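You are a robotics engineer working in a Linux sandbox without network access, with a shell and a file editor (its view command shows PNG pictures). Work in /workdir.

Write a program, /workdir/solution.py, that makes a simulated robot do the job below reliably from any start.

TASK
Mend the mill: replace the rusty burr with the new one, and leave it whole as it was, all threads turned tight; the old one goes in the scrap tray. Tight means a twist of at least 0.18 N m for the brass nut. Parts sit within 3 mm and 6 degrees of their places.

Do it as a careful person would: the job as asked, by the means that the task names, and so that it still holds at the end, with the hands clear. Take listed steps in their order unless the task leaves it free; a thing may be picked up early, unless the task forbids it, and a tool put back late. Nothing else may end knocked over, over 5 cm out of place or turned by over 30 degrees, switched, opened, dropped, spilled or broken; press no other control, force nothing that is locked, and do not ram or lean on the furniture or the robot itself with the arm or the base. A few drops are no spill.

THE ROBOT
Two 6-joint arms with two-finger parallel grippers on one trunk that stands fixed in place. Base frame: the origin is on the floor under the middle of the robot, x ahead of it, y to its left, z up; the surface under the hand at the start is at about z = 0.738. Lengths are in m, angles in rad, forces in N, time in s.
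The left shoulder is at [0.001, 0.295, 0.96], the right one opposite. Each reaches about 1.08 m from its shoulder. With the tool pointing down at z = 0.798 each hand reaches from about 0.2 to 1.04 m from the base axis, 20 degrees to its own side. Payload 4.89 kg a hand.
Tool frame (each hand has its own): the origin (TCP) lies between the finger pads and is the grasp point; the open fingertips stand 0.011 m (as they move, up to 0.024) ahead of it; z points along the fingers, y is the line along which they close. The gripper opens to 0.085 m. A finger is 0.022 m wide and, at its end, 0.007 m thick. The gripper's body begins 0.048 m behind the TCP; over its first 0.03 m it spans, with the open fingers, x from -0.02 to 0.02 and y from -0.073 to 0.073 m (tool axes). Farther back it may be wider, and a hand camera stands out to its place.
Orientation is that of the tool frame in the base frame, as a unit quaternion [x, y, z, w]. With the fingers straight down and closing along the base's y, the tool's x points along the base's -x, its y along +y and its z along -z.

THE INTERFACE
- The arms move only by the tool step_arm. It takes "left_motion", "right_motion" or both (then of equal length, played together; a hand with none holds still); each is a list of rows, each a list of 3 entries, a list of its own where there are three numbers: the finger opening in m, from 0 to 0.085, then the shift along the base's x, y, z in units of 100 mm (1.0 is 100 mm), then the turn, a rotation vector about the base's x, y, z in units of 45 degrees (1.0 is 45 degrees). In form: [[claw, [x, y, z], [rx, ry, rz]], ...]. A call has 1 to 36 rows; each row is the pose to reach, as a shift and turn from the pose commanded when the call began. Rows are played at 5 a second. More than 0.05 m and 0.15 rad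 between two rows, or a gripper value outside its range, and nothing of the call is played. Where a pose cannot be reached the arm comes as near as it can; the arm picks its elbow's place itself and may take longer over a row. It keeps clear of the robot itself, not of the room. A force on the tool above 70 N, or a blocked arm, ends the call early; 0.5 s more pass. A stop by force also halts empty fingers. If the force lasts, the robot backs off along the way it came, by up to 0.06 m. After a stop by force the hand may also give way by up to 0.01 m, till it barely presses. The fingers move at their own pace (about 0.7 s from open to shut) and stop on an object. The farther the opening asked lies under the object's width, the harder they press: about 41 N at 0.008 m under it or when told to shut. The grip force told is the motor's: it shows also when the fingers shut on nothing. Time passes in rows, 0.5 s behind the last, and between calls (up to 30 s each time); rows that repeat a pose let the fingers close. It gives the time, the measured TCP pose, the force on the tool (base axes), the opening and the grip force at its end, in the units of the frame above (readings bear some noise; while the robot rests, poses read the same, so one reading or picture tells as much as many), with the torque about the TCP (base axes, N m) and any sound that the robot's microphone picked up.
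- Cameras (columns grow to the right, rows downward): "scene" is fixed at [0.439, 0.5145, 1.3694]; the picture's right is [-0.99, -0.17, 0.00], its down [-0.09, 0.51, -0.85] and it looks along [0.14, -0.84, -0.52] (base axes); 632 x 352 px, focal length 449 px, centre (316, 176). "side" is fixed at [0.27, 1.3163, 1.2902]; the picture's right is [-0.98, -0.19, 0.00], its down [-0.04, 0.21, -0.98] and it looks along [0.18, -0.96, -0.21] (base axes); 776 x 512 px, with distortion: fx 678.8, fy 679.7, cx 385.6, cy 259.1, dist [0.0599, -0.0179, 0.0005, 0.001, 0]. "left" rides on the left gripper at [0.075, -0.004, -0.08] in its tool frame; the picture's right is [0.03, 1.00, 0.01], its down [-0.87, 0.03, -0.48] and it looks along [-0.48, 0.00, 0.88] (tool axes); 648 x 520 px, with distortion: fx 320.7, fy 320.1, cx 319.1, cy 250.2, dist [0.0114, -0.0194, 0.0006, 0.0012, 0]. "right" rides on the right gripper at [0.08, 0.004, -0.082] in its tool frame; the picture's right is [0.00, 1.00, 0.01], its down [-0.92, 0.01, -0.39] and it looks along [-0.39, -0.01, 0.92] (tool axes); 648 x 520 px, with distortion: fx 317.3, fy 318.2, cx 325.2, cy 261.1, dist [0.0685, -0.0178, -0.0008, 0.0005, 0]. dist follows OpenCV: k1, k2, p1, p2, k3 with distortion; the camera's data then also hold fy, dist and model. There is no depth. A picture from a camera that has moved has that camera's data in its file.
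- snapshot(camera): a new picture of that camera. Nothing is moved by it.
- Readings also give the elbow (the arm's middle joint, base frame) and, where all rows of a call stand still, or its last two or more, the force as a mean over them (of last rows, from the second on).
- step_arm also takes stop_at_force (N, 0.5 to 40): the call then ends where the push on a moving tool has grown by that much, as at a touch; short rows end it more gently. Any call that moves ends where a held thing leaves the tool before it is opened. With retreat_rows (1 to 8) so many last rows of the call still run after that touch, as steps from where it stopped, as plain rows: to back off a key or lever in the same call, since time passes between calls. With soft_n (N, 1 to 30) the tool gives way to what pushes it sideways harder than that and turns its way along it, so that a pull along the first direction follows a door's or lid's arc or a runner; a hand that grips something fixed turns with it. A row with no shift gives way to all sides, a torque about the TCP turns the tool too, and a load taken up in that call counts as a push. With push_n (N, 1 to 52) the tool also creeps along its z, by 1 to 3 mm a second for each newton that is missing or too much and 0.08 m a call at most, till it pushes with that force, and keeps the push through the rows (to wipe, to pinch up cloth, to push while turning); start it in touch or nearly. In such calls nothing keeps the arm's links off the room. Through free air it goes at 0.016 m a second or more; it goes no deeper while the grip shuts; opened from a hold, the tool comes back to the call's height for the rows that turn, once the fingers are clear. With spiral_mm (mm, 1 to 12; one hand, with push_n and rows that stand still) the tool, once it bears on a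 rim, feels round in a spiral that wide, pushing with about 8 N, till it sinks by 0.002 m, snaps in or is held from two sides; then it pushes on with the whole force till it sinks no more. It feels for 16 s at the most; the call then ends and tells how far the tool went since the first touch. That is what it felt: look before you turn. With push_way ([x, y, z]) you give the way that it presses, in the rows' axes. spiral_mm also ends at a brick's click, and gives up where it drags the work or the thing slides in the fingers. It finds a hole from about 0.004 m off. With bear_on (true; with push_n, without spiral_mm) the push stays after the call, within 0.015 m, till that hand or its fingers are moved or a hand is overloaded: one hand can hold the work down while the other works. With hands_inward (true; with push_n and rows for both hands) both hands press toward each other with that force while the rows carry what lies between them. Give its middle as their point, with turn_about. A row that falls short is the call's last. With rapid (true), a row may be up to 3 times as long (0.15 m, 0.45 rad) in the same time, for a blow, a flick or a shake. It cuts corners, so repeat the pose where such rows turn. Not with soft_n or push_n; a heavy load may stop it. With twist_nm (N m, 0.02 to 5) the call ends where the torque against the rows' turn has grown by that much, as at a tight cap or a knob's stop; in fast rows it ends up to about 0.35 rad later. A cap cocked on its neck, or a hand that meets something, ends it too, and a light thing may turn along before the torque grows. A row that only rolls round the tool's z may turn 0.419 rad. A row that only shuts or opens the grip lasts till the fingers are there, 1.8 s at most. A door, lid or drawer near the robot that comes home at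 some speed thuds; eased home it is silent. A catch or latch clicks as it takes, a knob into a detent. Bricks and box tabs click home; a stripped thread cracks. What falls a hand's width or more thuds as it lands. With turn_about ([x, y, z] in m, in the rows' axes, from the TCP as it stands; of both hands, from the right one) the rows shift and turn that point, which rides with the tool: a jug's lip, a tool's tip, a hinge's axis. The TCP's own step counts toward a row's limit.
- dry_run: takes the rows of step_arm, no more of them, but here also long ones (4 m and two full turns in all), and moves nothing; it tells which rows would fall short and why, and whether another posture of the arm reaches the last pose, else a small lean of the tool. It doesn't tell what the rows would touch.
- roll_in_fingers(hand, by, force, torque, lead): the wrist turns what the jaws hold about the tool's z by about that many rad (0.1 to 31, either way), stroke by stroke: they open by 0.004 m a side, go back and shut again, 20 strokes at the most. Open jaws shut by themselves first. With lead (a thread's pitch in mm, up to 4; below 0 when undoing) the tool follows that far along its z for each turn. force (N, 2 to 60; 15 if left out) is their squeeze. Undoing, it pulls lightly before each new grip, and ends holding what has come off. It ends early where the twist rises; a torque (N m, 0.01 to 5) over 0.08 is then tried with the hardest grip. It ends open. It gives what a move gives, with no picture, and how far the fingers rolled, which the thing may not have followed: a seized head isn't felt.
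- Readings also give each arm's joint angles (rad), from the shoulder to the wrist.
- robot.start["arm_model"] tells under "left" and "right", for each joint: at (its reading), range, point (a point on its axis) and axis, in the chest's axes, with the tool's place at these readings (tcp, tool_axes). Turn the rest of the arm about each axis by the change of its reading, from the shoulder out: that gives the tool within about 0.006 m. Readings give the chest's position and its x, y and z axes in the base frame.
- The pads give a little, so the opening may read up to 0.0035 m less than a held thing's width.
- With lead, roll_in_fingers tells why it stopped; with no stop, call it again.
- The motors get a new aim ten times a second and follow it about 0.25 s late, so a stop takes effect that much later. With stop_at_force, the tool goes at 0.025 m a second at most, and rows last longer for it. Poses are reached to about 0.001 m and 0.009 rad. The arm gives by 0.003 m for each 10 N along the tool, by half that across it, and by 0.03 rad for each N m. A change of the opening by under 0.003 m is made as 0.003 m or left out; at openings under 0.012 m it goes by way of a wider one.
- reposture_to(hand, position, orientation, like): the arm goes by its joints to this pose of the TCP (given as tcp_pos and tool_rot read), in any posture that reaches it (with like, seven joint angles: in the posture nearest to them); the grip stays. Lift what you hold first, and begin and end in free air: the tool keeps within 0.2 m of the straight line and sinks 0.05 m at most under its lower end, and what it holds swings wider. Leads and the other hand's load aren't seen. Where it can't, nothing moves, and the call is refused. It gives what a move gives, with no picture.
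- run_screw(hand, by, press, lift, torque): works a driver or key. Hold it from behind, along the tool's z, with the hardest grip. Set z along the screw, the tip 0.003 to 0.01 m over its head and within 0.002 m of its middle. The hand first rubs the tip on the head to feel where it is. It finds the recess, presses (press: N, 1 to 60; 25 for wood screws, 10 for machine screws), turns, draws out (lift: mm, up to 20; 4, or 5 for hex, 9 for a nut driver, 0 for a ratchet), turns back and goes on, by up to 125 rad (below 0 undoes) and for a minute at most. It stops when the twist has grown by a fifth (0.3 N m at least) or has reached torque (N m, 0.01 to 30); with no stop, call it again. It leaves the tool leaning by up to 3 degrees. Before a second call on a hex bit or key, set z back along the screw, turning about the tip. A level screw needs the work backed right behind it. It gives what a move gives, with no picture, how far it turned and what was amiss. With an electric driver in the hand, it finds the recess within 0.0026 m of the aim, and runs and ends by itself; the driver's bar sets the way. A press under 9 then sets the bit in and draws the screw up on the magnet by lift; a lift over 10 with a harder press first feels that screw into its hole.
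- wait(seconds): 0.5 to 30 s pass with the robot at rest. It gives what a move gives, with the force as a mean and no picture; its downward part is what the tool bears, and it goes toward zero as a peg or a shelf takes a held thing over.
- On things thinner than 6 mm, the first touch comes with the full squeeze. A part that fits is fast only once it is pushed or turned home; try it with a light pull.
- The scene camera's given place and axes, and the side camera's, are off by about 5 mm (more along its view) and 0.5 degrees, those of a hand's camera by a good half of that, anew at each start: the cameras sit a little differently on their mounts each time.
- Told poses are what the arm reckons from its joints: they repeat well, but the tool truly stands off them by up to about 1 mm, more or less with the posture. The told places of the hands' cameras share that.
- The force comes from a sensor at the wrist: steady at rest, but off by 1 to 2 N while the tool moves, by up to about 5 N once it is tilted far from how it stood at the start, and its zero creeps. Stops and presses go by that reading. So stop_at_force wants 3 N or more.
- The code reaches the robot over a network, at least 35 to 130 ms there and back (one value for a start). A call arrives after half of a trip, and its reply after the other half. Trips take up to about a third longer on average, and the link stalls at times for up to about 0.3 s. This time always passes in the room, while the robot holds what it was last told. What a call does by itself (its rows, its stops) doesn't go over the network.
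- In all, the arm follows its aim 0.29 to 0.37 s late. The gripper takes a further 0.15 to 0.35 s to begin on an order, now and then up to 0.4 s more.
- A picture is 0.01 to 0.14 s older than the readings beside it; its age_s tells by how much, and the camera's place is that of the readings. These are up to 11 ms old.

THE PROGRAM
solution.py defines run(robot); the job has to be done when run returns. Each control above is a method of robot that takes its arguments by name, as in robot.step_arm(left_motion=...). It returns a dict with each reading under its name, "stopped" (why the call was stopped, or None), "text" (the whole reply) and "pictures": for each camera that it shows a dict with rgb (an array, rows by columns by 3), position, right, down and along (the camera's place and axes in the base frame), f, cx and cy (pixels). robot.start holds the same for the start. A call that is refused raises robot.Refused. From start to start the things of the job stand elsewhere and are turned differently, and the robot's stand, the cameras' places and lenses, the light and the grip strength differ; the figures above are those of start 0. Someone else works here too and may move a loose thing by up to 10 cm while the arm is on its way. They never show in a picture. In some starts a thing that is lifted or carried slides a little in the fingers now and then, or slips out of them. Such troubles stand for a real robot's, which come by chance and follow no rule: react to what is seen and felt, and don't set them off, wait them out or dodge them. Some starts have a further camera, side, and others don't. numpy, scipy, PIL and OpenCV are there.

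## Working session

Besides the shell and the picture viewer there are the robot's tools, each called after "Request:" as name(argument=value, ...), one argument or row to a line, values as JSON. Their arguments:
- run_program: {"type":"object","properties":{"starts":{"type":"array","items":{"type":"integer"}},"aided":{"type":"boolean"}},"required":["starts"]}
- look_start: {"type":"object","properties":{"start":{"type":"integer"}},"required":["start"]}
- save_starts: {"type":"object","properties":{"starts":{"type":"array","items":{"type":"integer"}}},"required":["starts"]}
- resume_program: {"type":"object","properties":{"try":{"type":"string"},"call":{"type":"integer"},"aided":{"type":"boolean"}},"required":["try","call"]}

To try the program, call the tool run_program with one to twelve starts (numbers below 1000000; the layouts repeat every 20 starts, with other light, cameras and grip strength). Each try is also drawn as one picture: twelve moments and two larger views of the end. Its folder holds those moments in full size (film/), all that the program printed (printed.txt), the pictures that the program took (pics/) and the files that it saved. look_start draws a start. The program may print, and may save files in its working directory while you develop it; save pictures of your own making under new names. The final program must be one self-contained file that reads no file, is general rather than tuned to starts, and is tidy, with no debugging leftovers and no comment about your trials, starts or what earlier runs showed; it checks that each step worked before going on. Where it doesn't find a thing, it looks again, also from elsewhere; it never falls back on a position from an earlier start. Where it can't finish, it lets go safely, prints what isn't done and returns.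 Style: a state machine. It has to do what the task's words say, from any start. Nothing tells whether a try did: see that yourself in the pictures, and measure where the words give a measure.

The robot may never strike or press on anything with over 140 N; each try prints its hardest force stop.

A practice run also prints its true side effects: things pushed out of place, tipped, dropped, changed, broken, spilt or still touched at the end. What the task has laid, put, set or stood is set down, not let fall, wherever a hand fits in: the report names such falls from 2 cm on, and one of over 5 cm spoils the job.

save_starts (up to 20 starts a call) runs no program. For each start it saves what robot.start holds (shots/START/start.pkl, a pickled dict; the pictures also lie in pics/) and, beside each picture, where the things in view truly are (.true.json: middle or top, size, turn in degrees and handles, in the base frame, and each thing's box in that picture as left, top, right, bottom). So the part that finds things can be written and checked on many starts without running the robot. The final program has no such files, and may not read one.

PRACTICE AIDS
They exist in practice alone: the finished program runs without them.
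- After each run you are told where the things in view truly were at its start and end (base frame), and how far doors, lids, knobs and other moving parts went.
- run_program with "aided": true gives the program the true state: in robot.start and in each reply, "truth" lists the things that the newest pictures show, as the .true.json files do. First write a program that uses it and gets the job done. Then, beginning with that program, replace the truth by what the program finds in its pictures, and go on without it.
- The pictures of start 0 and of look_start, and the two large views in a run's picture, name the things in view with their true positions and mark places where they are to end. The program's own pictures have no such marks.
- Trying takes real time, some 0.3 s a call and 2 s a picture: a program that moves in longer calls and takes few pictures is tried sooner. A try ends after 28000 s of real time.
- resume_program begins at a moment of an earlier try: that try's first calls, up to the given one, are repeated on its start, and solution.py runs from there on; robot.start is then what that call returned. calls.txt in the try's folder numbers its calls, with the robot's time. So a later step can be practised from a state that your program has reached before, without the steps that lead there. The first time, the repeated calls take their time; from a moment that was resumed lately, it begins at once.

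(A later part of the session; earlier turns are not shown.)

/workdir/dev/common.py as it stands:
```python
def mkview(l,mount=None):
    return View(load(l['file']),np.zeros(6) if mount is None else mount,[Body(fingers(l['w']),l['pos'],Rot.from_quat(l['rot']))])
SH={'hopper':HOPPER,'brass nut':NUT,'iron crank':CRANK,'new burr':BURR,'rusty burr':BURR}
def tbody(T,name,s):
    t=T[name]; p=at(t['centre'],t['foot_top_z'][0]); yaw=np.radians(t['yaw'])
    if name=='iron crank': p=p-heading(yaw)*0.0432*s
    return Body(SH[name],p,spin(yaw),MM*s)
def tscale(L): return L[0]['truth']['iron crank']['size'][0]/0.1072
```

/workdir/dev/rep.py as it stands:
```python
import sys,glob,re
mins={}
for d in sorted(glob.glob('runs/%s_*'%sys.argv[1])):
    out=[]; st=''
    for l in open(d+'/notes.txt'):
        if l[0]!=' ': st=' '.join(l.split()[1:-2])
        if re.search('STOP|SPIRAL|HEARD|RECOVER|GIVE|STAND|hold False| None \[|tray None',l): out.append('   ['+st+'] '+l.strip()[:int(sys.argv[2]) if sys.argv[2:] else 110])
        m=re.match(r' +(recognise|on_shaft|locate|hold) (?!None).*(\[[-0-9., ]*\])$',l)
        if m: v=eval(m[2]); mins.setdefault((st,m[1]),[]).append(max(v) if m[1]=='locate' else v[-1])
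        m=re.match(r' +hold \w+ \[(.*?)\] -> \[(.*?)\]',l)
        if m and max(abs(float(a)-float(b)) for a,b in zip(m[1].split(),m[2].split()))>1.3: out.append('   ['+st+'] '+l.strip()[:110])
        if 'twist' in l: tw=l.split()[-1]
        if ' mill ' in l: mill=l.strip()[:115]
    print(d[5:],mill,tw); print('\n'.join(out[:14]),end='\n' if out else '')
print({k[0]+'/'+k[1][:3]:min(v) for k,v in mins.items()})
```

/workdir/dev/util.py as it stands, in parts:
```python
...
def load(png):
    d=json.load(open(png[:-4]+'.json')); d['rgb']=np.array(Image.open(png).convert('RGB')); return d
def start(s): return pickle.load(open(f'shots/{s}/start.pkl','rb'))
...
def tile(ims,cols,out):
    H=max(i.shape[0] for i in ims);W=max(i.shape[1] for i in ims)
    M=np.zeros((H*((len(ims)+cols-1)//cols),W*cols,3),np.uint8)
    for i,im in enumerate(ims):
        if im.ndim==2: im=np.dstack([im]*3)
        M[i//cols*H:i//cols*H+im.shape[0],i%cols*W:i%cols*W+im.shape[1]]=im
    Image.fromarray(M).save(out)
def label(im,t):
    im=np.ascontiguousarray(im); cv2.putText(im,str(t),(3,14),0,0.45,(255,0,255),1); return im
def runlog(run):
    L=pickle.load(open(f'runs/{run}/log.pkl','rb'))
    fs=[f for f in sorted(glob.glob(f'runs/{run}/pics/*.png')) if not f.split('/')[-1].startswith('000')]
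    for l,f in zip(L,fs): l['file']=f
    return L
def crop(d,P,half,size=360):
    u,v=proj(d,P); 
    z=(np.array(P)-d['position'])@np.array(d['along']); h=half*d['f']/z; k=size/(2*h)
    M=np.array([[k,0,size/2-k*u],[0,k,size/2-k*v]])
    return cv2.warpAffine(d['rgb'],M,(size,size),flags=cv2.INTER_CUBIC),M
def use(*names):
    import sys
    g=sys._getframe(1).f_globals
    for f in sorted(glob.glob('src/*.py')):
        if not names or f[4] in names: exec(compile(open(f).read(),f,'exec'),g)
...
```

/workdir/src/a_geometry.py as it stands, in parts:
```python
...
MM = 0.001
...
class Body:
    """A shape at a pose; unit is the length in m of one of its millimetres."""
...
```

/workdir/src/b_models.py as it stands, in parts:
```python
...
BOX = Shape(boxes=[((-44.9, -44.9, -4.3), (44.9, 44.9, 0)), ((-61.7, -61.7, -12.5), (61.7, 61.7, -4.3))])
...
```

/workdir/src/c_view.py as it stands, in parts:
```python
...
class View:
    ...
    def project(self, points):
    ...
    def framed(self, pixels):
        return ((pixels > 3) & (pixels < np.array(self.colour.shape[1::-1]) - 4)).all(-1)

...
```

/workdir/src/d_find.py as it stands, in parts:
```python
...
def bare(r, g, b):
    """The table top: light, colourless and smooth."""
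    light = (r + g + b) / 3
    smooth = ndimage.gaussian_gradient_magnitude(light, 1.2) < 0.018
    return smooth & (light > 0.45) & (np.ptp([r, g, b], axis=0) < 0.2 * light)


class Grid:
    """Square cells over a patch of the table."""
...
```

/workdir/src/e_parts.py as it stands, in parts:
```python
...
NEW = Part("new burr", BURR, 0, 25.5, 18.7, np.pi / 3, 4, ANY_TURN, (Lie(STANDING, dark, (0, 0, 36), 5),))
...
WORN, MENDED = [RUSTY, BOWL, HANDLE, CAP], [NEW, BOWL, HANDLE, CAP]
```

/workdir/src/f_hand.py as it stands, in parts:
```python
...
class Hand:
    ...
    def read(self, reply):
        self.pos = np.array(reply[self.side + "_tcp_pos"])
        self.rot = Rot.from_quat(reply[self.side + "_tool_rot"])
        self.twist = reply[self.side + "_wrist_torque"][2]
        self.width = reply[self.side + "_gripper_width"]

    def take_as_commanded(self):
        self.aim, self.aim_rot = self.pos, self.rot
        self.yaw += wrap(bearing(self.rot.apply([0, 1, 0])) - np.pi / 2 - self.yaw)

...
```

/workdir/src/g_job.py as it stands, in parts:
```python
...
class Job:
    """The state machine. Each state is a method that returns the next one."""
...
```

Request:
run_program(
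  starts=[103,104,105,106,108,109,110,111,112,113,114,115],
)

```text
start 103: the program ran to its end; ended at 594 s after 288 calls; force stops 0; side effects: none; picture: runs/017_start103/film.png
truly, at the start (base frame, m): new burr middle [0.473, 0.137, 0.763], turned 53.0 degrees; hopper middle [0.542, -0.047, 0.852], turned -91.0 degrees; iron crank middle [0.542, -0.09, 0.903], turned -91.0 degrees; brass nut middle [0.542, -0.047, 0.907], turned -91.0 degrees; rusty burr middle [0.542, -0.047, 0.837], turned -91.0 degrees; scrap tray top [0.596, -0.335, 0.75], turned -108.0 degrees; scrap tray middle [0.596, -0.335, 0.761], turned -108.0 degrees
truly, at the end (base frame, m): new burr middle [0.543, -0.047, 0.837], turned 30.0 degrees; hopper middle [0.543, -0.047, 0.852], turned -91.0 degrees; iron crank middle [0.542, -0.09, 0.903], turned -91.0 degrees; brass nut middle [0.542, -0.047, 0.907], turned 154.0 degrees; rusty burr middle [0.599, -0.336, 0.768], turned -111.0 degrees; scrap tray top [0.596, -0.335, 0.75], turned -108.0 degrees; scrap tray middle [0.596, -0.335, 0.761], turned -108.0 degrees
park, crank: it slipped out of the fingers
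The mill is mended and the rusty burr is in the scrap tray.

start 104: the program ran to its end; ended at 720 s after 356 calls; force stops 0; side effects: none; picture: runs/017_start104/film.png
truly, at the start (base frame, m): new burr middle [0.405, 0.17, 0.767], turned -87.0 degrees; hopper middle [0.562, 0.143, 0.859], turned -76.0 degrees; iron crank middle [0.573, 0.099, 0.913], turned -76.0 degrees; brass nut middle [0.562, 0.143, 0.917], turned -76.0 degrees; rusty burr middle [0.562, 0.143, 0.844], turned -76.0 degrees; scrap tray top [0.692, -0.113, 0.752], turned -59.0 degrees
truly, at the end (base frame, m): new burr middle [0.562, 0.143, 0.844], turned -74.0 degrees; hopper middle [0.562, 0.143, 0.859], turned -76.0 degrees; iron crank middle [0.573, 0.1, 0.913], turned -76.0 degrees; brass nut middle [0.562, 0.143, 0.917], turned 63.0 degrees; rusty burr middle [0.694, -0.112, 0.77], turned -105.0 degrees; scrap tray top [0.692, -0.113, 0.752], turned -59.0 degrees
park, crank: it is not standing where it was set down
park, crank: it is not standing where it was set down
The mill is mended and the rusty burr is in the scrap tray.

start 105: the program ran to its end; ended at 571 s after 286 calls; force stops 0; side effects: none; picture: runs/017_start105/film.png
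truly, at the start (base frame, m): new burr middle [0.447, 0.151, 0.753], turned 135.0 degrees; hopper middle [0.657, 0.136, 0.842], turned -79.0 degrees; iron crank middle [0.665, 0.094, 0.894], turned -79.0 degrees; brass nut middle [0.657, 0.136, 0.897], turned -79.0 degrees; rusty burr middle [0.657, 0.136, 0.827], turned -79.0 degrees; scrap tray top [0.737, -0.15, 0.739], turned -95.0 degrees; scrap tray middle [0.737, -0.15, 0.749], turned -95.0 degrees
truly, at the end (base frame, m): new burr middle [0.561, 0.157, 0.749], turned -13.0 degrees; hopper middle [0.513, 0.048, 0.768], turned -79.0 degrees; iron crank middle [0.507, 0.251, 0.753], turned -79.0 degrees; brass nut middle [0.581, -0.04, 0.743], turned 47.0 degrees; rusty burr middle [0.74, -0.15, 0.757], turned -64.0 degrees; scrap tray top [0.737, -0.15, 0.739], turned -95.0 degrees
park, crank: it slipped out of the fingers
fit, new burr: it slipped out of the fingers
fit, new burr: it slipped out of the fingers
find_part, new burr: it is not to be seen
find_part, new burr: it is not to be seen
find_part, new burr: it is not to be seen
find_part, new burr: it is not to be seen
find_part, new burr: it is not to be seen
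find_part, new burr: it is not to be seen
find_part, new burr: it is not to be seen
Not finished: the new burr is not on the mill; the hopper is not on the mill; the crank is not on the mill; the brass nut is not on the mill; the nut has not been tightened.

start 106: the program ran to its end; ended at 595 s after 285 calls; force stops 0; side effects: none; picture: runs/017_start106/film.png
truly, at the start (base frame, m): new burr middle [0.573, 0.068, 0.759], turned 95.0 degrees; hopper middle [0.63, -0.228, 0.851], turned -102.0 degrees; iron crank middle [0.621, -0.271, 0.905], turned -102.0 degrees; brass nut middle [0.63, -0.228, 0.908], turned -102.0 degrees; rusty burr middle [0.63, -0.228, 0.836], turned -102.0 degrees; scrap tray top [0.606, -0.544, 0.745], turned -98.0 degrees; scrap tray middle [0.606, -0.544, 0.755], turned -98.0 degrees
truly, at the end (base frame, m): new burr middle [0.63, -0.228, 0.836], turned 78.0 degrees; hopper middle [0.63, -0.228, 0.851], turned -102.0 degrees; iron crank middle [0.621, -0.271, 0.905], turned -102.0 degrees; brass nut middle [0.63, -0.228, 0.908], turned -14.0 degrees; rusty burr middle [0.608, -0.546, 0.763], turned -130.0 degrees; scrap tray top [0.606, -0.544, 0.745], turned -98.0 degrees; scrap tray middle [0.606, -0.544, 0.755], turned -98.0 degrees
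pick, rusty burr: it slipped out of the fingers
The mill is mended and the rusty burr is in the scrap tray.

start 108: the program ran to its end; ended at 590 s after 302 calls; force stops 0; side effects: none; picture: runs/017_start108/film.png
truly, at the start (base frame, m): new burr middle [0.703, -0.023, 0.764], turned 33.0 degrees; hopper middle [0.607, -0.224, 0.854], turned -105.0 degrees; iron crank middle [0.596, -0.266, 0.906], turned -105.0 degrees; brass nut middle [0.607, -0.224, 0.91], turned -15.0 degrees; rusty burr middle [0.607, -0.224, 0.839], turned -105.0 degrees; scrap tray top [0.573, -0.543, 0.749], turned -117.0 degrees; scrap tray middle [0.573, -0.543, 0.759], turned -117.0 degrees; leaflet middle [0.842, -0.422, 0.872], turned -106.0 degrees
truly, at the end (base frame, m): new burr middle [0.607, -0.224, 0.839], turned 15.0 degrees; hopper middle [0.607, -0.224, 0.854], turned -105.0 degrees; iron crank middle [0.596, -0.267, 0.904], turned -105.0 degrees; brass nut middle [0.421, -0.449, 0.754], turned 119.0 degrees; rusty burr middle [0.575, -0.545, 0.768], turned -133.0 degrees; scrap tray top [0.573, -0.543, 0.749], turned -117.0 degrees; scrap tray middle [0.573, -0.543, 0.759], turned -117.0 degrees
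park, brass nut: it slipped out of the fingers
fit, new burr: it slipped out of the fingers
pick, hopper: it is not between the fingers
pick, brass nut: it is not between the fingers
pick, brass nut: it is not between the fingers
Not finished: the brass nut is not on the mill; the nut has not been tightened.

start 109: the program ran to its end; ended at 579 s after 275 calls; force stops 0; side effects: none; picture: runs/017_start109/film.png
truly, at the start (base frame, m): new burr middle [0.605, 0.076, 0.766], turned 91.0 degrees; hopper middle [0.656, -0.055, 0.86], turned -92.0 degrees; iron crank middle [0.655, -0.101, 0.913], turned -92.0 degrees; brass nut middle [0.656, -0.055, 0.918], turned 54.0 degrees; rusty burr middle [0.656, -0.055, 0.844], turned -92.0 degrees; scrap tray top [0.691, -0.385, 0.751], turned -92.0 degrees
truly, at the end (base frame, m): new burr middle [0.656, -0.055, 0.844], turned 150.0 degrees; hopper middle [0.656, -0.055, 0.86], turned -93.0 degrees; iron crank middle [0.655, -0.1, 0.914], turned -92.0 degrees; brass nut middle [0.656, -0.055, 0.917], turned 149.0 degrees; rusty burr middle [0.693, -0.385, 0.77], turned -129.0 degrees; scrap tray top [0.691, -0.385, 0.751], turned -92.0 degrees
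The mill is mended and the rusty burr is in the scrap tray.

start 110: the program ran to its end; ended at 727 s after 330 calls; force stops 0; side effects: none; picture: runs/017_start110/film.png
truly, at the start (base frame, m): new burr middle [0.549, 0.226, 0.767], turned 22.0 degrees; hopper middle [0.685, -0.04, 0.856], turned -95.0 degrees; iron crank middle [0.681, -0.083, 0.907], turned -95.0 degrees; brass nut middle [0.685, -0.04, 0.91], turned -95.0 degrees; rusty burr middle [0.685, -0.04, 0.841], turned -95.0 degrees; scrap tray top [0.708, -0.362, 0.754], turned -112.0 degrees; scrap tray middle [0.708, -0.362, 0.764], turned -112.0 degrees
truly, at the end (base frame, m): new burr middle [0.659, 0.122, 0.764], turned 1.0 degrees; hopper middle [0.549, 0.096, 0.782], turned -95.0 degrees; iron crank middle [0.552, -0.143, 0.761], turned -109.0 degrees; brass nut middle [0.692, 0.148, 0.758], turned -70.0 degrees; rusty burr middle [0.711, -0.362, 0.772], turned -97.0 degrees; scrap tray top [0.708, -0.362, 0.754], turned -112.0 degrees
park, crank: it slipped out of the fingers
find_part, crank: it is not to be seen
fit, new burr: it slipped out of the fingers
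find_part, new burr: it is not to be seen
find_part, new burr: it is not to be seen
find_part, new burr: it is not to be seen
find_part, new burr: it is not to be seen
find_part, new burr: it is not to be seen
find_part, new burr: it is not to be seen
find_part, new burr: it is not to be seen
find_part, new burr: it is not to be seen
Not finished: the new burr is not on the mill; the hopper is not on the mill; the crank is not on the mill; the brass nut is not on the mill; the nut has not been tightened.

start 111: the program ran to its end; ended at 567 s after 272 calls; force stops 0; side effects: none; picture: runs/017_start111/film.png
truly, at the start (base frame, m): new burr middle [0.789, -0.02, 0.758], turned -104.0 degrees; hopper middle [0.674, -0.097, 0.847], turned -104.0 degrees; iron crank middle [0.663, -0.139, 0.896], turned -104.0 degrees; brass nut middle [0.674, -0.097, 0.904], turned 175.0 degrees; rusty burr middle [0.674, -0.097, 0.832], turned -104.0 degrees; scrap tray top [0.635, -0.378, 0.744], turned -110.0 degrees; scrap tray middle [0.635, -0.378, 0.754], turned -110.0 degrees
truly, at the end (base frame, m): new burr middle [0.674, -0.097, 0.832], turned 16.0 degrees; hopper middle [0.674, -0.097, 0.847], turned -104.0 degrees; iron crank middle [0.663, -0.138, 0.898], turned -104.0 degrees; brass nut middle [0.674, -0.097, 0.902], turned 160.0 degrees; rusty burr middle [0.638, -0.378, 0.762], turned -114.0 degrees; scrap tray top [0.635, -0.378, 0.744], turned -110.0 degrees; scrap tray middle [0.635, -0.378, 0.754], turned -110.0 degrees
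park, crank: it slipped out of the fingers
The mill is mended and the rusty burr is in the scrap tray.

start 112: the program ran to its end; ended at 541 s after 272 calls; force stops 0; side effects: none; picture: runs/017_start112/film.png
truly, at the start (base frame, m): new burr middle [0.618, 0.198, 0.762], turned 9.0 degrees; hopper middle [0.538, -0.007, 0.851], turned -95.0 degrees; iron crank middle [0.534, -0.051, 0.901], turned -95.0 degrees; brass nut middle [0.538, -0.007, 0.909], turned 154.0 degrees; rusty burr middle [0.538, -0.007, 0.836], turned -95.0 degrees; scrap tray top [0.539, -0.31, 0.747], turned -102.0 degrees; scrap tray middle [0.539, -0.31, 0.757], turned -102.0 degrees
truly, at the end (base frame, m): new burr middle [0.623, 0.19, 0.758], turned 37.0 degrees; hopper middle [0.494, 0.194, 0.777], turned -94.0 degrees; iron crank middle [0.398, 0.086, 0.762], turned -94.0 degrees; brass nut middle [0.386, -0.127, 0.752], turned 51.0 degrees; rusty burr middle [0.541, -0.311, 0.765], turned -138.0 degrees; scrap tray top [0.539, -0.31, 0.747], turned -102.0 degrees; scrap tray middle [0.539, -0.31, 0.757], turned -102.0 degrees
fit, new burr: it slipped out of the fingers
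find_part, new burr: it is not to be seen
find_part, new burr: it is not to be seen
find_part, new burr: it is not to be seen
find_part, new burr: it is not to be seen
find_part, new burr: it is not to be seen
find_part, new burr: it is not to be seen
find_part, new burr: it is not to be seen
find_part, new burr: it is not to be seen
Not finished: the new burr is not on the mill; the hopper is not on the mill; the crank is not on the mill; the brass nut is not on the mill; the nut has not been tightened.

start 113: the program ran to its end; ended at 573 s after 285 calls; force stops 0; side effects: none; picture: runs/017_start113/film.png
truly, at the start (base frame, m): new burr middle [0.533, 0.006, 0.754], turned -105.0 degrees; hopper middle [0.559, -0.108, 0.844], turned -94.0 degrees; iron crank middle [0.555, -0.152, 0.894], turned -94.0 degrees; brass nut middle [0.559, -0.108, 0.902], turned -142.0 degrees; rusty burr middle [0.559, -0.108, 0.829], turned -94.0 degrees; scrap tray top [0.569, -0.392, 0.74], turned -78.0 degrees
truly, at the end (base frame, m): new burr middle [0.559, -0.108, 0.829], turned 26.0 degrees; hopper middle [0.559, -0.108, 0.844], turned -95.0 degrees; iron crank middle [0.421, -0.052, 0.755], turned 134.0 degrees; brass nut middle [0.402, -0.218, 0.745], turned -17.0 degrees; rusty burr middle [0.57, -0.393, 0.758], turned -163.0 degrees; scrap tray top [0.569, -0.392, 0.74], turned -78.0 degrees; scrap tray middle [0.569, -0.392, 0.75], turned -78.0 degrees
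park, crank: it is not standing where it was set down
pick, crank: it is no longer where it was
pick, crank: the fingers met something
pick, crank: the fingers met something
pick, crank: the fingers met something
pick, crank: the fingers met something
Not finished: the crank is not on the mill; the brass nut is not on the mill; the nut has not been tightened.

start 114: the program ran to its end; ended at 656 s after 330 calls; force stops 0; side effects: none; picture: runs/017_start114/film.png
truly, at the start (base frame, m): new burr middle [0.607, 0.269, 0.754], turned 178.0 degrees; hopper middle [0.62, 0.104, 0.842], turned -81.0 degrees; iron crank middle [0.627, 0.062, 0.894], turned -81.0 degrees; brass nut middle [0.62, 0.104, 0.897], turned -81.0 degrees; rusty burr middle [0.62, 0.104, 0.827], turned -81.0 degrees; scrap tray top [0.714, -0.196, 0.74], turned -99.0 degrees; scrap tray middle [0.714, -0.196, 0.749], turned -99.0 degrees
truly, at the end (base frame, m): new burr middle [0.62, 0.104, 0.827], turned -140.0 degrees; hopper middle [0.62, 0.104, 0.842], turned -80.0 degrees; iron crank middle [0.627, 0.062, 0.894], turned -81.0 degrees; brass nut middle [0.62, 0.104, 0.897], turned 160.0 degrees; rusty burr middle [0.715, -0.196, 0.757], turned -98.0 degrees; scrap tray top [0.714, -0.196, 0.74], turned -99.0 degrees
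The mill is mended and the rusty burr is in the scrap tray.

start 115: the program ran to its end; ended at 603 s after 304 calls; force stops 0; side effects: none; picture: runs/017_start115/film.png
truly, at the start (base frame, m): new burr middle [0.725, 0.32, 0.753], turned 158.0 degrees; hopper middle [0.638, 0.057, 0.84], turned -88.0 degrees; iron crank middle [0.639, 0.014, 0.889], turned -88.0 degrees; brass nut middle [0.638, 0.057, 0.897], turned -22.0 degrees; rusty burr middle [0.638, 0.057, 0.825], turned -88.0 degrees; scrap tray top [0.697, -0.222, 0.739], turned -87.0 degrees; scrap tray middle [0.697, -0.222, 0.749], turned -87.0 degrees
truly, at the end (base frame, m): new burr middle [0.638, 0.057, 0.825], turned 151.0 degrees; hopper middle [0.638, 0.057, 0.84], turned -88.0 degrees; iron crank middle [0.639, 0.015, 0.891], turned -89.0 degrees; brass nut middle [0.638, 0.057, 0.894], turned 55.0 degrees; rusty burr middle [0.7, -0.222, 0.757], turned -100.0 degrees; scrap tray top [0.697, -0.222, 0.739], turned -87.0 degrees
The mill is mended and the rusty burr is in the scrap tray.
```

```bash
cd /workdir; python3 dev/rep.py 017 2>&1 | grep -v Warn
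```

```text
  if re.search('STOP|SPIRAL|HEARD|RECOVER|GIVE|STAND|hold False| None \[|tray None',l): out.append('   ['+st+'] '+l.strip()[:int(sys.argv[2]) if sys.argv[2:] else 110])
017_start103 mill [ 0.543  -0.0471  0.8198] yaw -90.9 tilt 0.0 0.9989 table 0.7459 [-1.  -0.8 -0.1 -4.6  2.5 -2.8] [0.44, 0.35,  0.34
   [PARK crank] STOP 233.0 [ 0.3869 -0.0198  0.8157] stopped in row 9 (right hand): the held thing left the tool; the commande
   [RECOVER crank] 233 RECOVER crank cpu 6
017_start104 mill [0.5621 0.1429 0.8245] yaw -75.7 tilt 0.0 1.0462 table 0.7471 [ 1.3 -2.2  3.  -3.9  0.5 -3.3] [0.54, 0.37, 0.6 0.48
   [FIT crank] hold False [-0.4 -0.4 30.6] -> [-0.1 -0.2 30.6] [0.5617 0.1424 0.9306] yaw -76.1 tilt 0.0 [0.18]
   [PARK crank] recognise None [0.18]
   [RECOVER crank] 443 RECOVER crank cpu 15
   [FIT crank] hold False [-0.2 -0.  30.1] -> [ 2.1 -0.  28. ] [0.5598 0.1423 0.933 ] yaw -69.5 tilt 0.0 [0.19]
   [FIT crank] hold False [-0.2 -0.  30.1] -> [ 2.1 -0.  28. ] [0.5598 0.1423 0.933 ] yaw -69.5 tilt 0.0 [0.19]
   [PARK crank] recognise None [0.21]
   [RECOVER crank] 521 RECOVER crank cpu 23
017_start105 mill [0.6576 0.1355 0.8082] yaw -79.4 tilt 0.0 1.0054 table 0.7338 [ 1.7  1.2 -1.9  4.3 -0.6  0.5] [0.51, 0.39, 0.6 0.48
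   [PARK crank] STOP 215.4 [0.5016 0.2836 0.7888] stopped in row 4 (right hand): the held thing left the tool; the commanded p
   [RECOVER crank] 215 RECOVER crank cpu 6
   [FIT new burr] STOP 311.4 [0.4473 0.1505 0.8805] stopped in row 5 (right hand): the held thing left the tool; the commanded p
   [RECOVER new burr] 311 RECOVER new burr cpu 11
   [FIT new burr] HEARD thud 339.2
   [FIT new burr] STOP 339.2 [0.5888 0.1419 0.9762] stopped in row 9 (right hand): the held thing left the tool; the commanded p
   [RECOVER new burr] 339 RECOVER new burr cpu 12
   [FIND_PART new burr] locate None [0.0, -0.0, 0.0, 0.0, 0.0, 0.0]
   [FIND_PART new burr] locate None [-0.01, 0.1, 0.0, 0.0, -0.01, 0.04]
   [FIND_PART new burr] locate None [0.01, 0.01, 0.09, 0.14, 0.0, 0.0]
   [FIND_PART new burr] locate None [-0.03, 0.01, 0.14, 0.07, 0.04, 0.18]
   [FIND_PART new burr] locate None [-0.03, 0.1, 0.01, 0.07, 0.14, -0.01]
   [FIND_PART new burr] locate None [-0.03, 0.01, 0.04, 0.08, 0.07, 0.07]
   [FIND_PART new burr] locate None [-0.03, 0.01, 0.08, 0.07, 0.04, 0.0]
017_start106 mill [ 0.6297 -0.2276  0.8167] yaw -101.7 tilt 0.0 1.0357 table 0.7400 [ 0.9 -2.2  1.8 -5.4  3.5 -1. ] [0.51, 0.37, 0.36
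   [PICK rusty burr] STOP 277.6 [ 0.6298 -0.2273  0.8909] stopped in row 8 (right hand): the held thing left the tool; the commande
   [RECOVER rusty burr] 278 RECOVER rusty burr cpu 7
   [FIT brass nut] hold True [-0.1 -0.1 27.3] -> [ 0.2  0.1 30. ] [ 0.6299 -0.2277  0.919 ] yaw -98.4 tilt 0.0 [0.53]
017_start108 mill [ 0.6066 -0.2237  0.8199] yaw -104.8 tilt 0.0 1.0155 table 0.7448 [-2.  -1.1 -5.4 -1.7  3.2 -4.1] [0.44, 0.34, 0.36
   [PARK brass nut] HEARD thud, thud 179.5
   [PARK brass nut] STOP 179.5 [ 0.5145 -0.2707  0.9671] stopped in row 12 (right hand): the held thing left the tool; the command
   [RECOVER brass nut] 180 RECOVER brass nut cpu 6
   [FIT new burr] HEARD thud 295.2
   [FIT new burr] STOP 295.2 [ 0.7028 -0.0229  0.9783] stopped in row 8 (right hand): the held thing left the tool; the commande
   [RECOVER new burr] 295 RECOVER new burr cpu 8
   [PICK hopper] recognise None [-0.0]
   [RECOVER hopper] 350 RECOVER hopper cpu 10
   [FIT hopper] hold True [ 0.3  0.3 73. ] -> [ 0.9  0.2 77.4] [ 0.6067 -0.2242  0.9187] yaw -107.1 tilt 0.0 [0.55]
   [PICK brass nut] recognise None [0.28]
   [RECOVER brass nut] 443 RECOVER brass nut cpu 19
   [PICK brass nut] recognise None [0.3]
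   [RECOVER brass nut] 468 RECOVER brass nut cpu 20
   [FIT brass nut] hold False [-0.  0. 28.] -> [18.3 -0.4  3.3] [ 0.6232 -0.2306  0.9482] yaw 120.0 tilt 0.0 [0.09]
017_start109 mill [ 0.6564 -0.0555  0.8246] yaw -92.2 tilt 0.0 1.0542 table 0.7466 [-0.4 -0.1 -0.5 -8.6 -4.8  6.1] [0.58, 0.41,  0.41
017_start110 mill [ 0.6845 -0.0399  0.8225] yaw -94.5 tilt 0.0 0.9948 table 0.7489 [ 0.8 -4.3 -3.  -4.5  0.3 -1.6] [0.39, 0.3, 0 0.41
   [PARK crank] HEARD thud 260.7
   [PARK crank] STOP 260.7 [ 0.5321 -0.156   0.8564] stopped in row 6 (right hand): the held thing left the tool; the commande
   [RECOVER crank] 261 RECOVER crank cpu 6
   [FIND_PART crank] locate None [0.24, 0.21, 0.2, 0.0, 0.0, 0.0]
   [FIND_PART crank] locate None [0.21, 0.13, 0.0, 0.18, 0.27, 0.0]
   [FIND_PART crank] locate None [0.21, 0.13, 0.0, 0.22, 0.15, 0.0]
   [FIND_PART crank] locate None [0.18, 0.03, 0.21, 0.28, 0.06, 0.0]
   [FIND_PART crank] locate None [0.17, 0.06, 0.21, 0.09, 0.15, 0.09]
   [FIND_PART crank] locate None [0.17, 0.06, 0.18, 0.09, 0.1, 0.0]
   [FIND_PART crank] locate None [0.18, 0.06, 0.18, 0.09, 0.1, 0.07]
   [RECOVER crank] 343 RECOVER crank cpu 70
   [FIT new burr] HEARD thud 464.2
   [FIT new burr] STOP 464.2 [ 0.6809 -0.0324  0.9895] stopped in row 8 (right hand): the held thing left the tool; the commande
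   [RECOVER new burr] 464 RECOVER new burr cpu 77
017_start111 mill [ 0.6742 -0.097   0.814 ] yaw -104.3 tilt 0.0 0.9965 table 0.7403 [ 2.7  1.4 -1.3 -6.9 -6.4  4.7] [0.56, 0.39, 0.33
   [PARK crank] HEARD thud 196.1
   [PARK crank] STOP 196.1 [0.5663 0.0631 0.8114] stopped in row 8 (right hand): the held thing left the tool; the commanded p
   [RECOVER crank] 196 RECOVER crank cpu 6
   [FIT brass nut] hold True [-0.1  0.1 27.8] -> [-0.1  0.2 29.5] [ 0.6743 -0.0968  0.9142] yaw -112.4 tilt 0.0 [0.6]
017_start112 mill [ 0.5377 -0.0072  0.8174] yaw -94.7 tilt 0.0 1.0075 table 0.7428 [-0.6 -0.8 -2.6 -2.7  3.8 -0.5] [0.45, 0.35,  0.33
   [FIT new burr] STOP 276.1 [0.6179 0.1972 0.9211] stopped in row 6 (right hand): the held thing left the tool; the commanded p
   [RECOVER new burr] 276 RECOVER new burr cpu 8
   [FIND_PART new burr] locate None [0.0, 0.0, 0.0, 0.0, 0.0, 0.17]
   [FIND_PART new burr] locate None [0.08, 0.17, 0.0, 0.01, 0.01, 0.0]
   [FIND_PART new burr] locate None [-0.0, 0.07, 0.03, -0.0, 0.01, 0.13]
   [FIND_PART new burr] locate None [-0.0, 0.0, 0.05, 0.03, 0.17, 0.0]
   [FIND_PART new burr] locate None [-0.01, 0.0, -0.0, 0.0, 0.01, 0.0]
   [FIND_PART new burr] locate None [-0.0, 0.01, 0.0, 0.03, -0.01, 0.0]
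   [FIND_PART new burr] locate None [-0.0, 0.01, -0.01, 0.03, 0.0, 0.01]
   [RECOVER new burr] 310 RECOVER new burr cpu 12
   [FIND_PART new burr] locate None [0.0, -0.0, 0.06, 0.0, 0.13, 0.11]
   [FIND_PART new burr] locate None [0.13, 0.07, 0.13, 0.08, 0.14, 0.03]
   [FIND_PART new burr] locate None [0.05, 0.03, 0.03, 0.01, 0.0, 0.0]
   [FIND_PART new burr] locate None [0.05, 0.03, 0.03, 0.0, 0.01, 0.04]
017_start113 mill [ 0.5582 -0.108   0.8102] yaw -94.2 tilt 0.0 1.0129 table 0.7352 [-0.2  2.   1.4 -4.5  1.6  1.3] [0.46, 0.35,  0.33
   [FIT crank] hold False [-0.1  0.  29.8] -> [ 0.7  0.  29.8] [ 0.5568 -0.1078  0.9134] yaw -100.8 tilt 0.0 [0.22]
   [PARK crank] recognise None [0.16]
   [RECOVER crank] 440 RECOVER crank cpu 15
   [PICK crank] recognise None [0.06]
   [RECOVER crank] 456 RECOVER crank cpu 18
   [RECOVER crank] 480 RECOVER crank cpu 21
   [RECOVER crank] 505 RECOVER crank cpu 23
   [RECOVER crank] 528 RECOVER crank cpu 26
   [RECOVER crank] 555 RECOVER crank cpu 28
   [GIVE_UP crank] 565 GIVE_UP crank cpu 30
017_start114 mill [0.6205 0.1045 0.8087] yaw -80.7 tilt 0.0 0.9989 table 0.7348 [-0.3  0.9 -5.  -3.   3.9 -1.2] [0.5, 0.38, 0.6, 0.35
017_start115 mill [0.6383 0.0575 0.808 ] yaw -88.3 tilt 0.0 0.987 table 0.7349 [ 1.3 -1.9  0.5 -4.5  5.5 -0.4] [0.5, 0.35, 0.56, 0.31
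{'MAP_TABLE None/loc': 0.35, 'PARK brass nut/rec': 0.6, 'FIND_PART crank/loc': 0.3, 'PARK hopper/rec': 0.61, 'SCRAP rusty burr/rec': 0.59, 'PICK new burr/rec': 0.34, 'FIT new burr/hol': 0.47, 'CHECK_FIT new burr/on_': 0.36, 'PICK hopper/rec': 0.53, 'FIT hopper/hol': 0.52, 'CHECK_FIT hopper/on_': 0.54, 'PICK crank/rec': 0.55, 'FIT crank/hol': 0.18, 'CHECK_FIT crank/on_': 0.33, 'PICK brass nut/rec': 0.3, 'FIT brass nut/hol': 0.09, 'CHECK_FIT brass nut/on_': 0.6, 'INSPECT brass nut/on_': 0.54, 'PARK crank/rec': 0.6, 'FIND_PART new burr/loc': 0.33, 'FIND_PART rusty burr/on_': 0.42, 'FIND_PART brass nut/loc': 0.47, 'FIND_PART hopper/loc': 0.57, 'PARK new burr/rec': 0.47}
```

```bash
cd /workdir && sed -i "s/re.search('STOP/re.search(r'STOP/; s/|RECOVER|/|/; s/| None \\\\\[|/|(recognise|shaft) None|/; s/mill=l.strip()\[:115\]/mill=''/" dev/rep.py; grep -n -A22 "PICK crank" runs/017_start113/notes.txt | sed -n 24,62p | cut -c1-120; cat >> dev/common.py <<'E'
PARTS={p.name:p for p in WORN+[NEW]}
def unpk(t,shape): return None if t is None else Body(shape,t[0],Rot.from_quat(t[1]),t[2])
def restore(run,k):
    L=runlog(run); l=L[k]
    class R: start=start(0)
    J=Job(R); d=l['job']; J.mill=unpk(d['mill'],BOX); J.tray=d['tray']; J.stack=[PARTS[n] for n in d['stack']]; J.where={PARTS[n]:unpk(b,PARTS[n].shape) for n,b in d['where'].items()}
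    J.part=PARTS.get(d['part']); J.hold=J.part and unpk(d['hold'],J.part.shape); J.scrapped=d['scrapped']
    J.hand=getattr(J,l['side']); h=J.hand; h.pos=l['pos']; h.rot=Rot.from_quat(l['rot']); h.width=l['w']; h.mount=l['mount']; h.take_as_commanded()
    J.grid=Grid(J.mill.pos,0.6,4*MM); J.bare=np.load(f'runs/{run}/bare.npy')
    return J,L
def lv(l): return mkview(l,l['mount'])
E
cat > dev/t11.py <<'E'
from util import *
use(); exec(open('dev/common.py').read())
ims=[]
for run in ('017_start104','017_start113'):
    L=runlog(run); k=[i for i,l in enumerate(L) if l['state']=='fit' and l['job']['part']=='crank'][0]
    ims+=[label(cv2.resize(load(L[i]['file'])['rgb'],(480,385)),f'{run} {i}') for i in (k-1,k,k+1)]
for run,P,last in (('017_start105',(0.561,0.157,0.749),0),('017_start110',(0.659,0.122,0.764),0),('017_start110',(0.552,-0.143,0.761),0),('017_start112',(0.623,0.19,0.758),0),('017_start108',(0.421,-0.449,0.754),1),('017_start113',(0.421,-0.052,0.755),1)):
    L=runlog(run); vs=[lv(l) for l in L[-7:]]; P=np.array(P); v=min(vs,key=lambda v:np.linalg.norm(v.eye-P)+9*(not v.framed(v.project(P))))
    ims.append(label(crop(v.picture,P,0.08,385)[0],run))
tile(ims,3,'v/a.png')
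E
python3 dev/t11.py
```

```text
--
85:370 PICK crank cpu 12
86-    look 27
87-    recognise [ 0.4018 -0.064   0.7352] yaw -94.5 tilt 0.0 [0.6]
88-    look 28
89-    recognise [ 0.4021 -0.0642  0.7352] yaw -94.5 tilt 0.0 [0.63]
90-    feel False [ 0.2  0.2 -0.2] [-0.3, -0.2, 0.5]
91-    look 29
92-    recognise [ 0.4021 -0.0638  0.7352] yaw -94.5 tilt 0.0 [0.56]
93-386 FIT crank cpu 12
94-    look 30
95-    hold True [ 0.2 -0.3 29.9] -> [-0.1  0.1 29.9] [ 0.558  -0.1073  0.9134] yaw -94.4 tilt 0.0 [0.57]
96-    feel False [0.5 0.1 1.4] [-0.1, -0.1, 2.8]
97-399 CHECK_FIT crank cpu 13
98-    look 31
99-    on_shaft [ 0.5582 -0.108   0.8784] yaw 38.9 tilt 2.4 [0.35]
100:402 PICK crank cpu 15
101-    feel False [-0.1 -0.3 -0.1] [0.0, -0.2, -0.1]
102-    feel False [-0.3 -0.3 -0.2] [-0.2, -0.1, -1.5]
103-417 FIT crank cpu 15
104-    look 32
105-    hold False [-0.1  0.  29.8] -> [ 0.7  0.  29.8] [ 0.5568 -0.1078  0.9134] yaw -100.8 tilt 0.0 [0.22]
106-424 PARK crank cpu 15
107-    feel False [ 0.1  0.4 -0.3] [0.4, -0.2, -1.7]
108-    feel True [ 0.2  0.9 11.2] [-0.7, -1.0, 0.5]
109-    look 33
110-    recognise None [0.16]
111-440 RECOVER crank cpu 15
112-443 FIND_PART crank cpu 15
113-    look 34
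114-    locate [ 0.4028 -0.0637  0.7352] yaw 139.2 tilt 0.0 [0.67, 0.0, 0.0, 0.0, 0.0, 0.0]
115:447 PICK crank cpu 17
116-    look 35
117-    recognise [ 0.4024 -0.0637  0.7352] yaw 139.1 tilt 0.0 [0.61]
118-    look 36
119-    recognise None [0.06]
120-456 RECOVER crank cpu 18
121-460 FIND_PART crank cpu 18
122-    look 37
```

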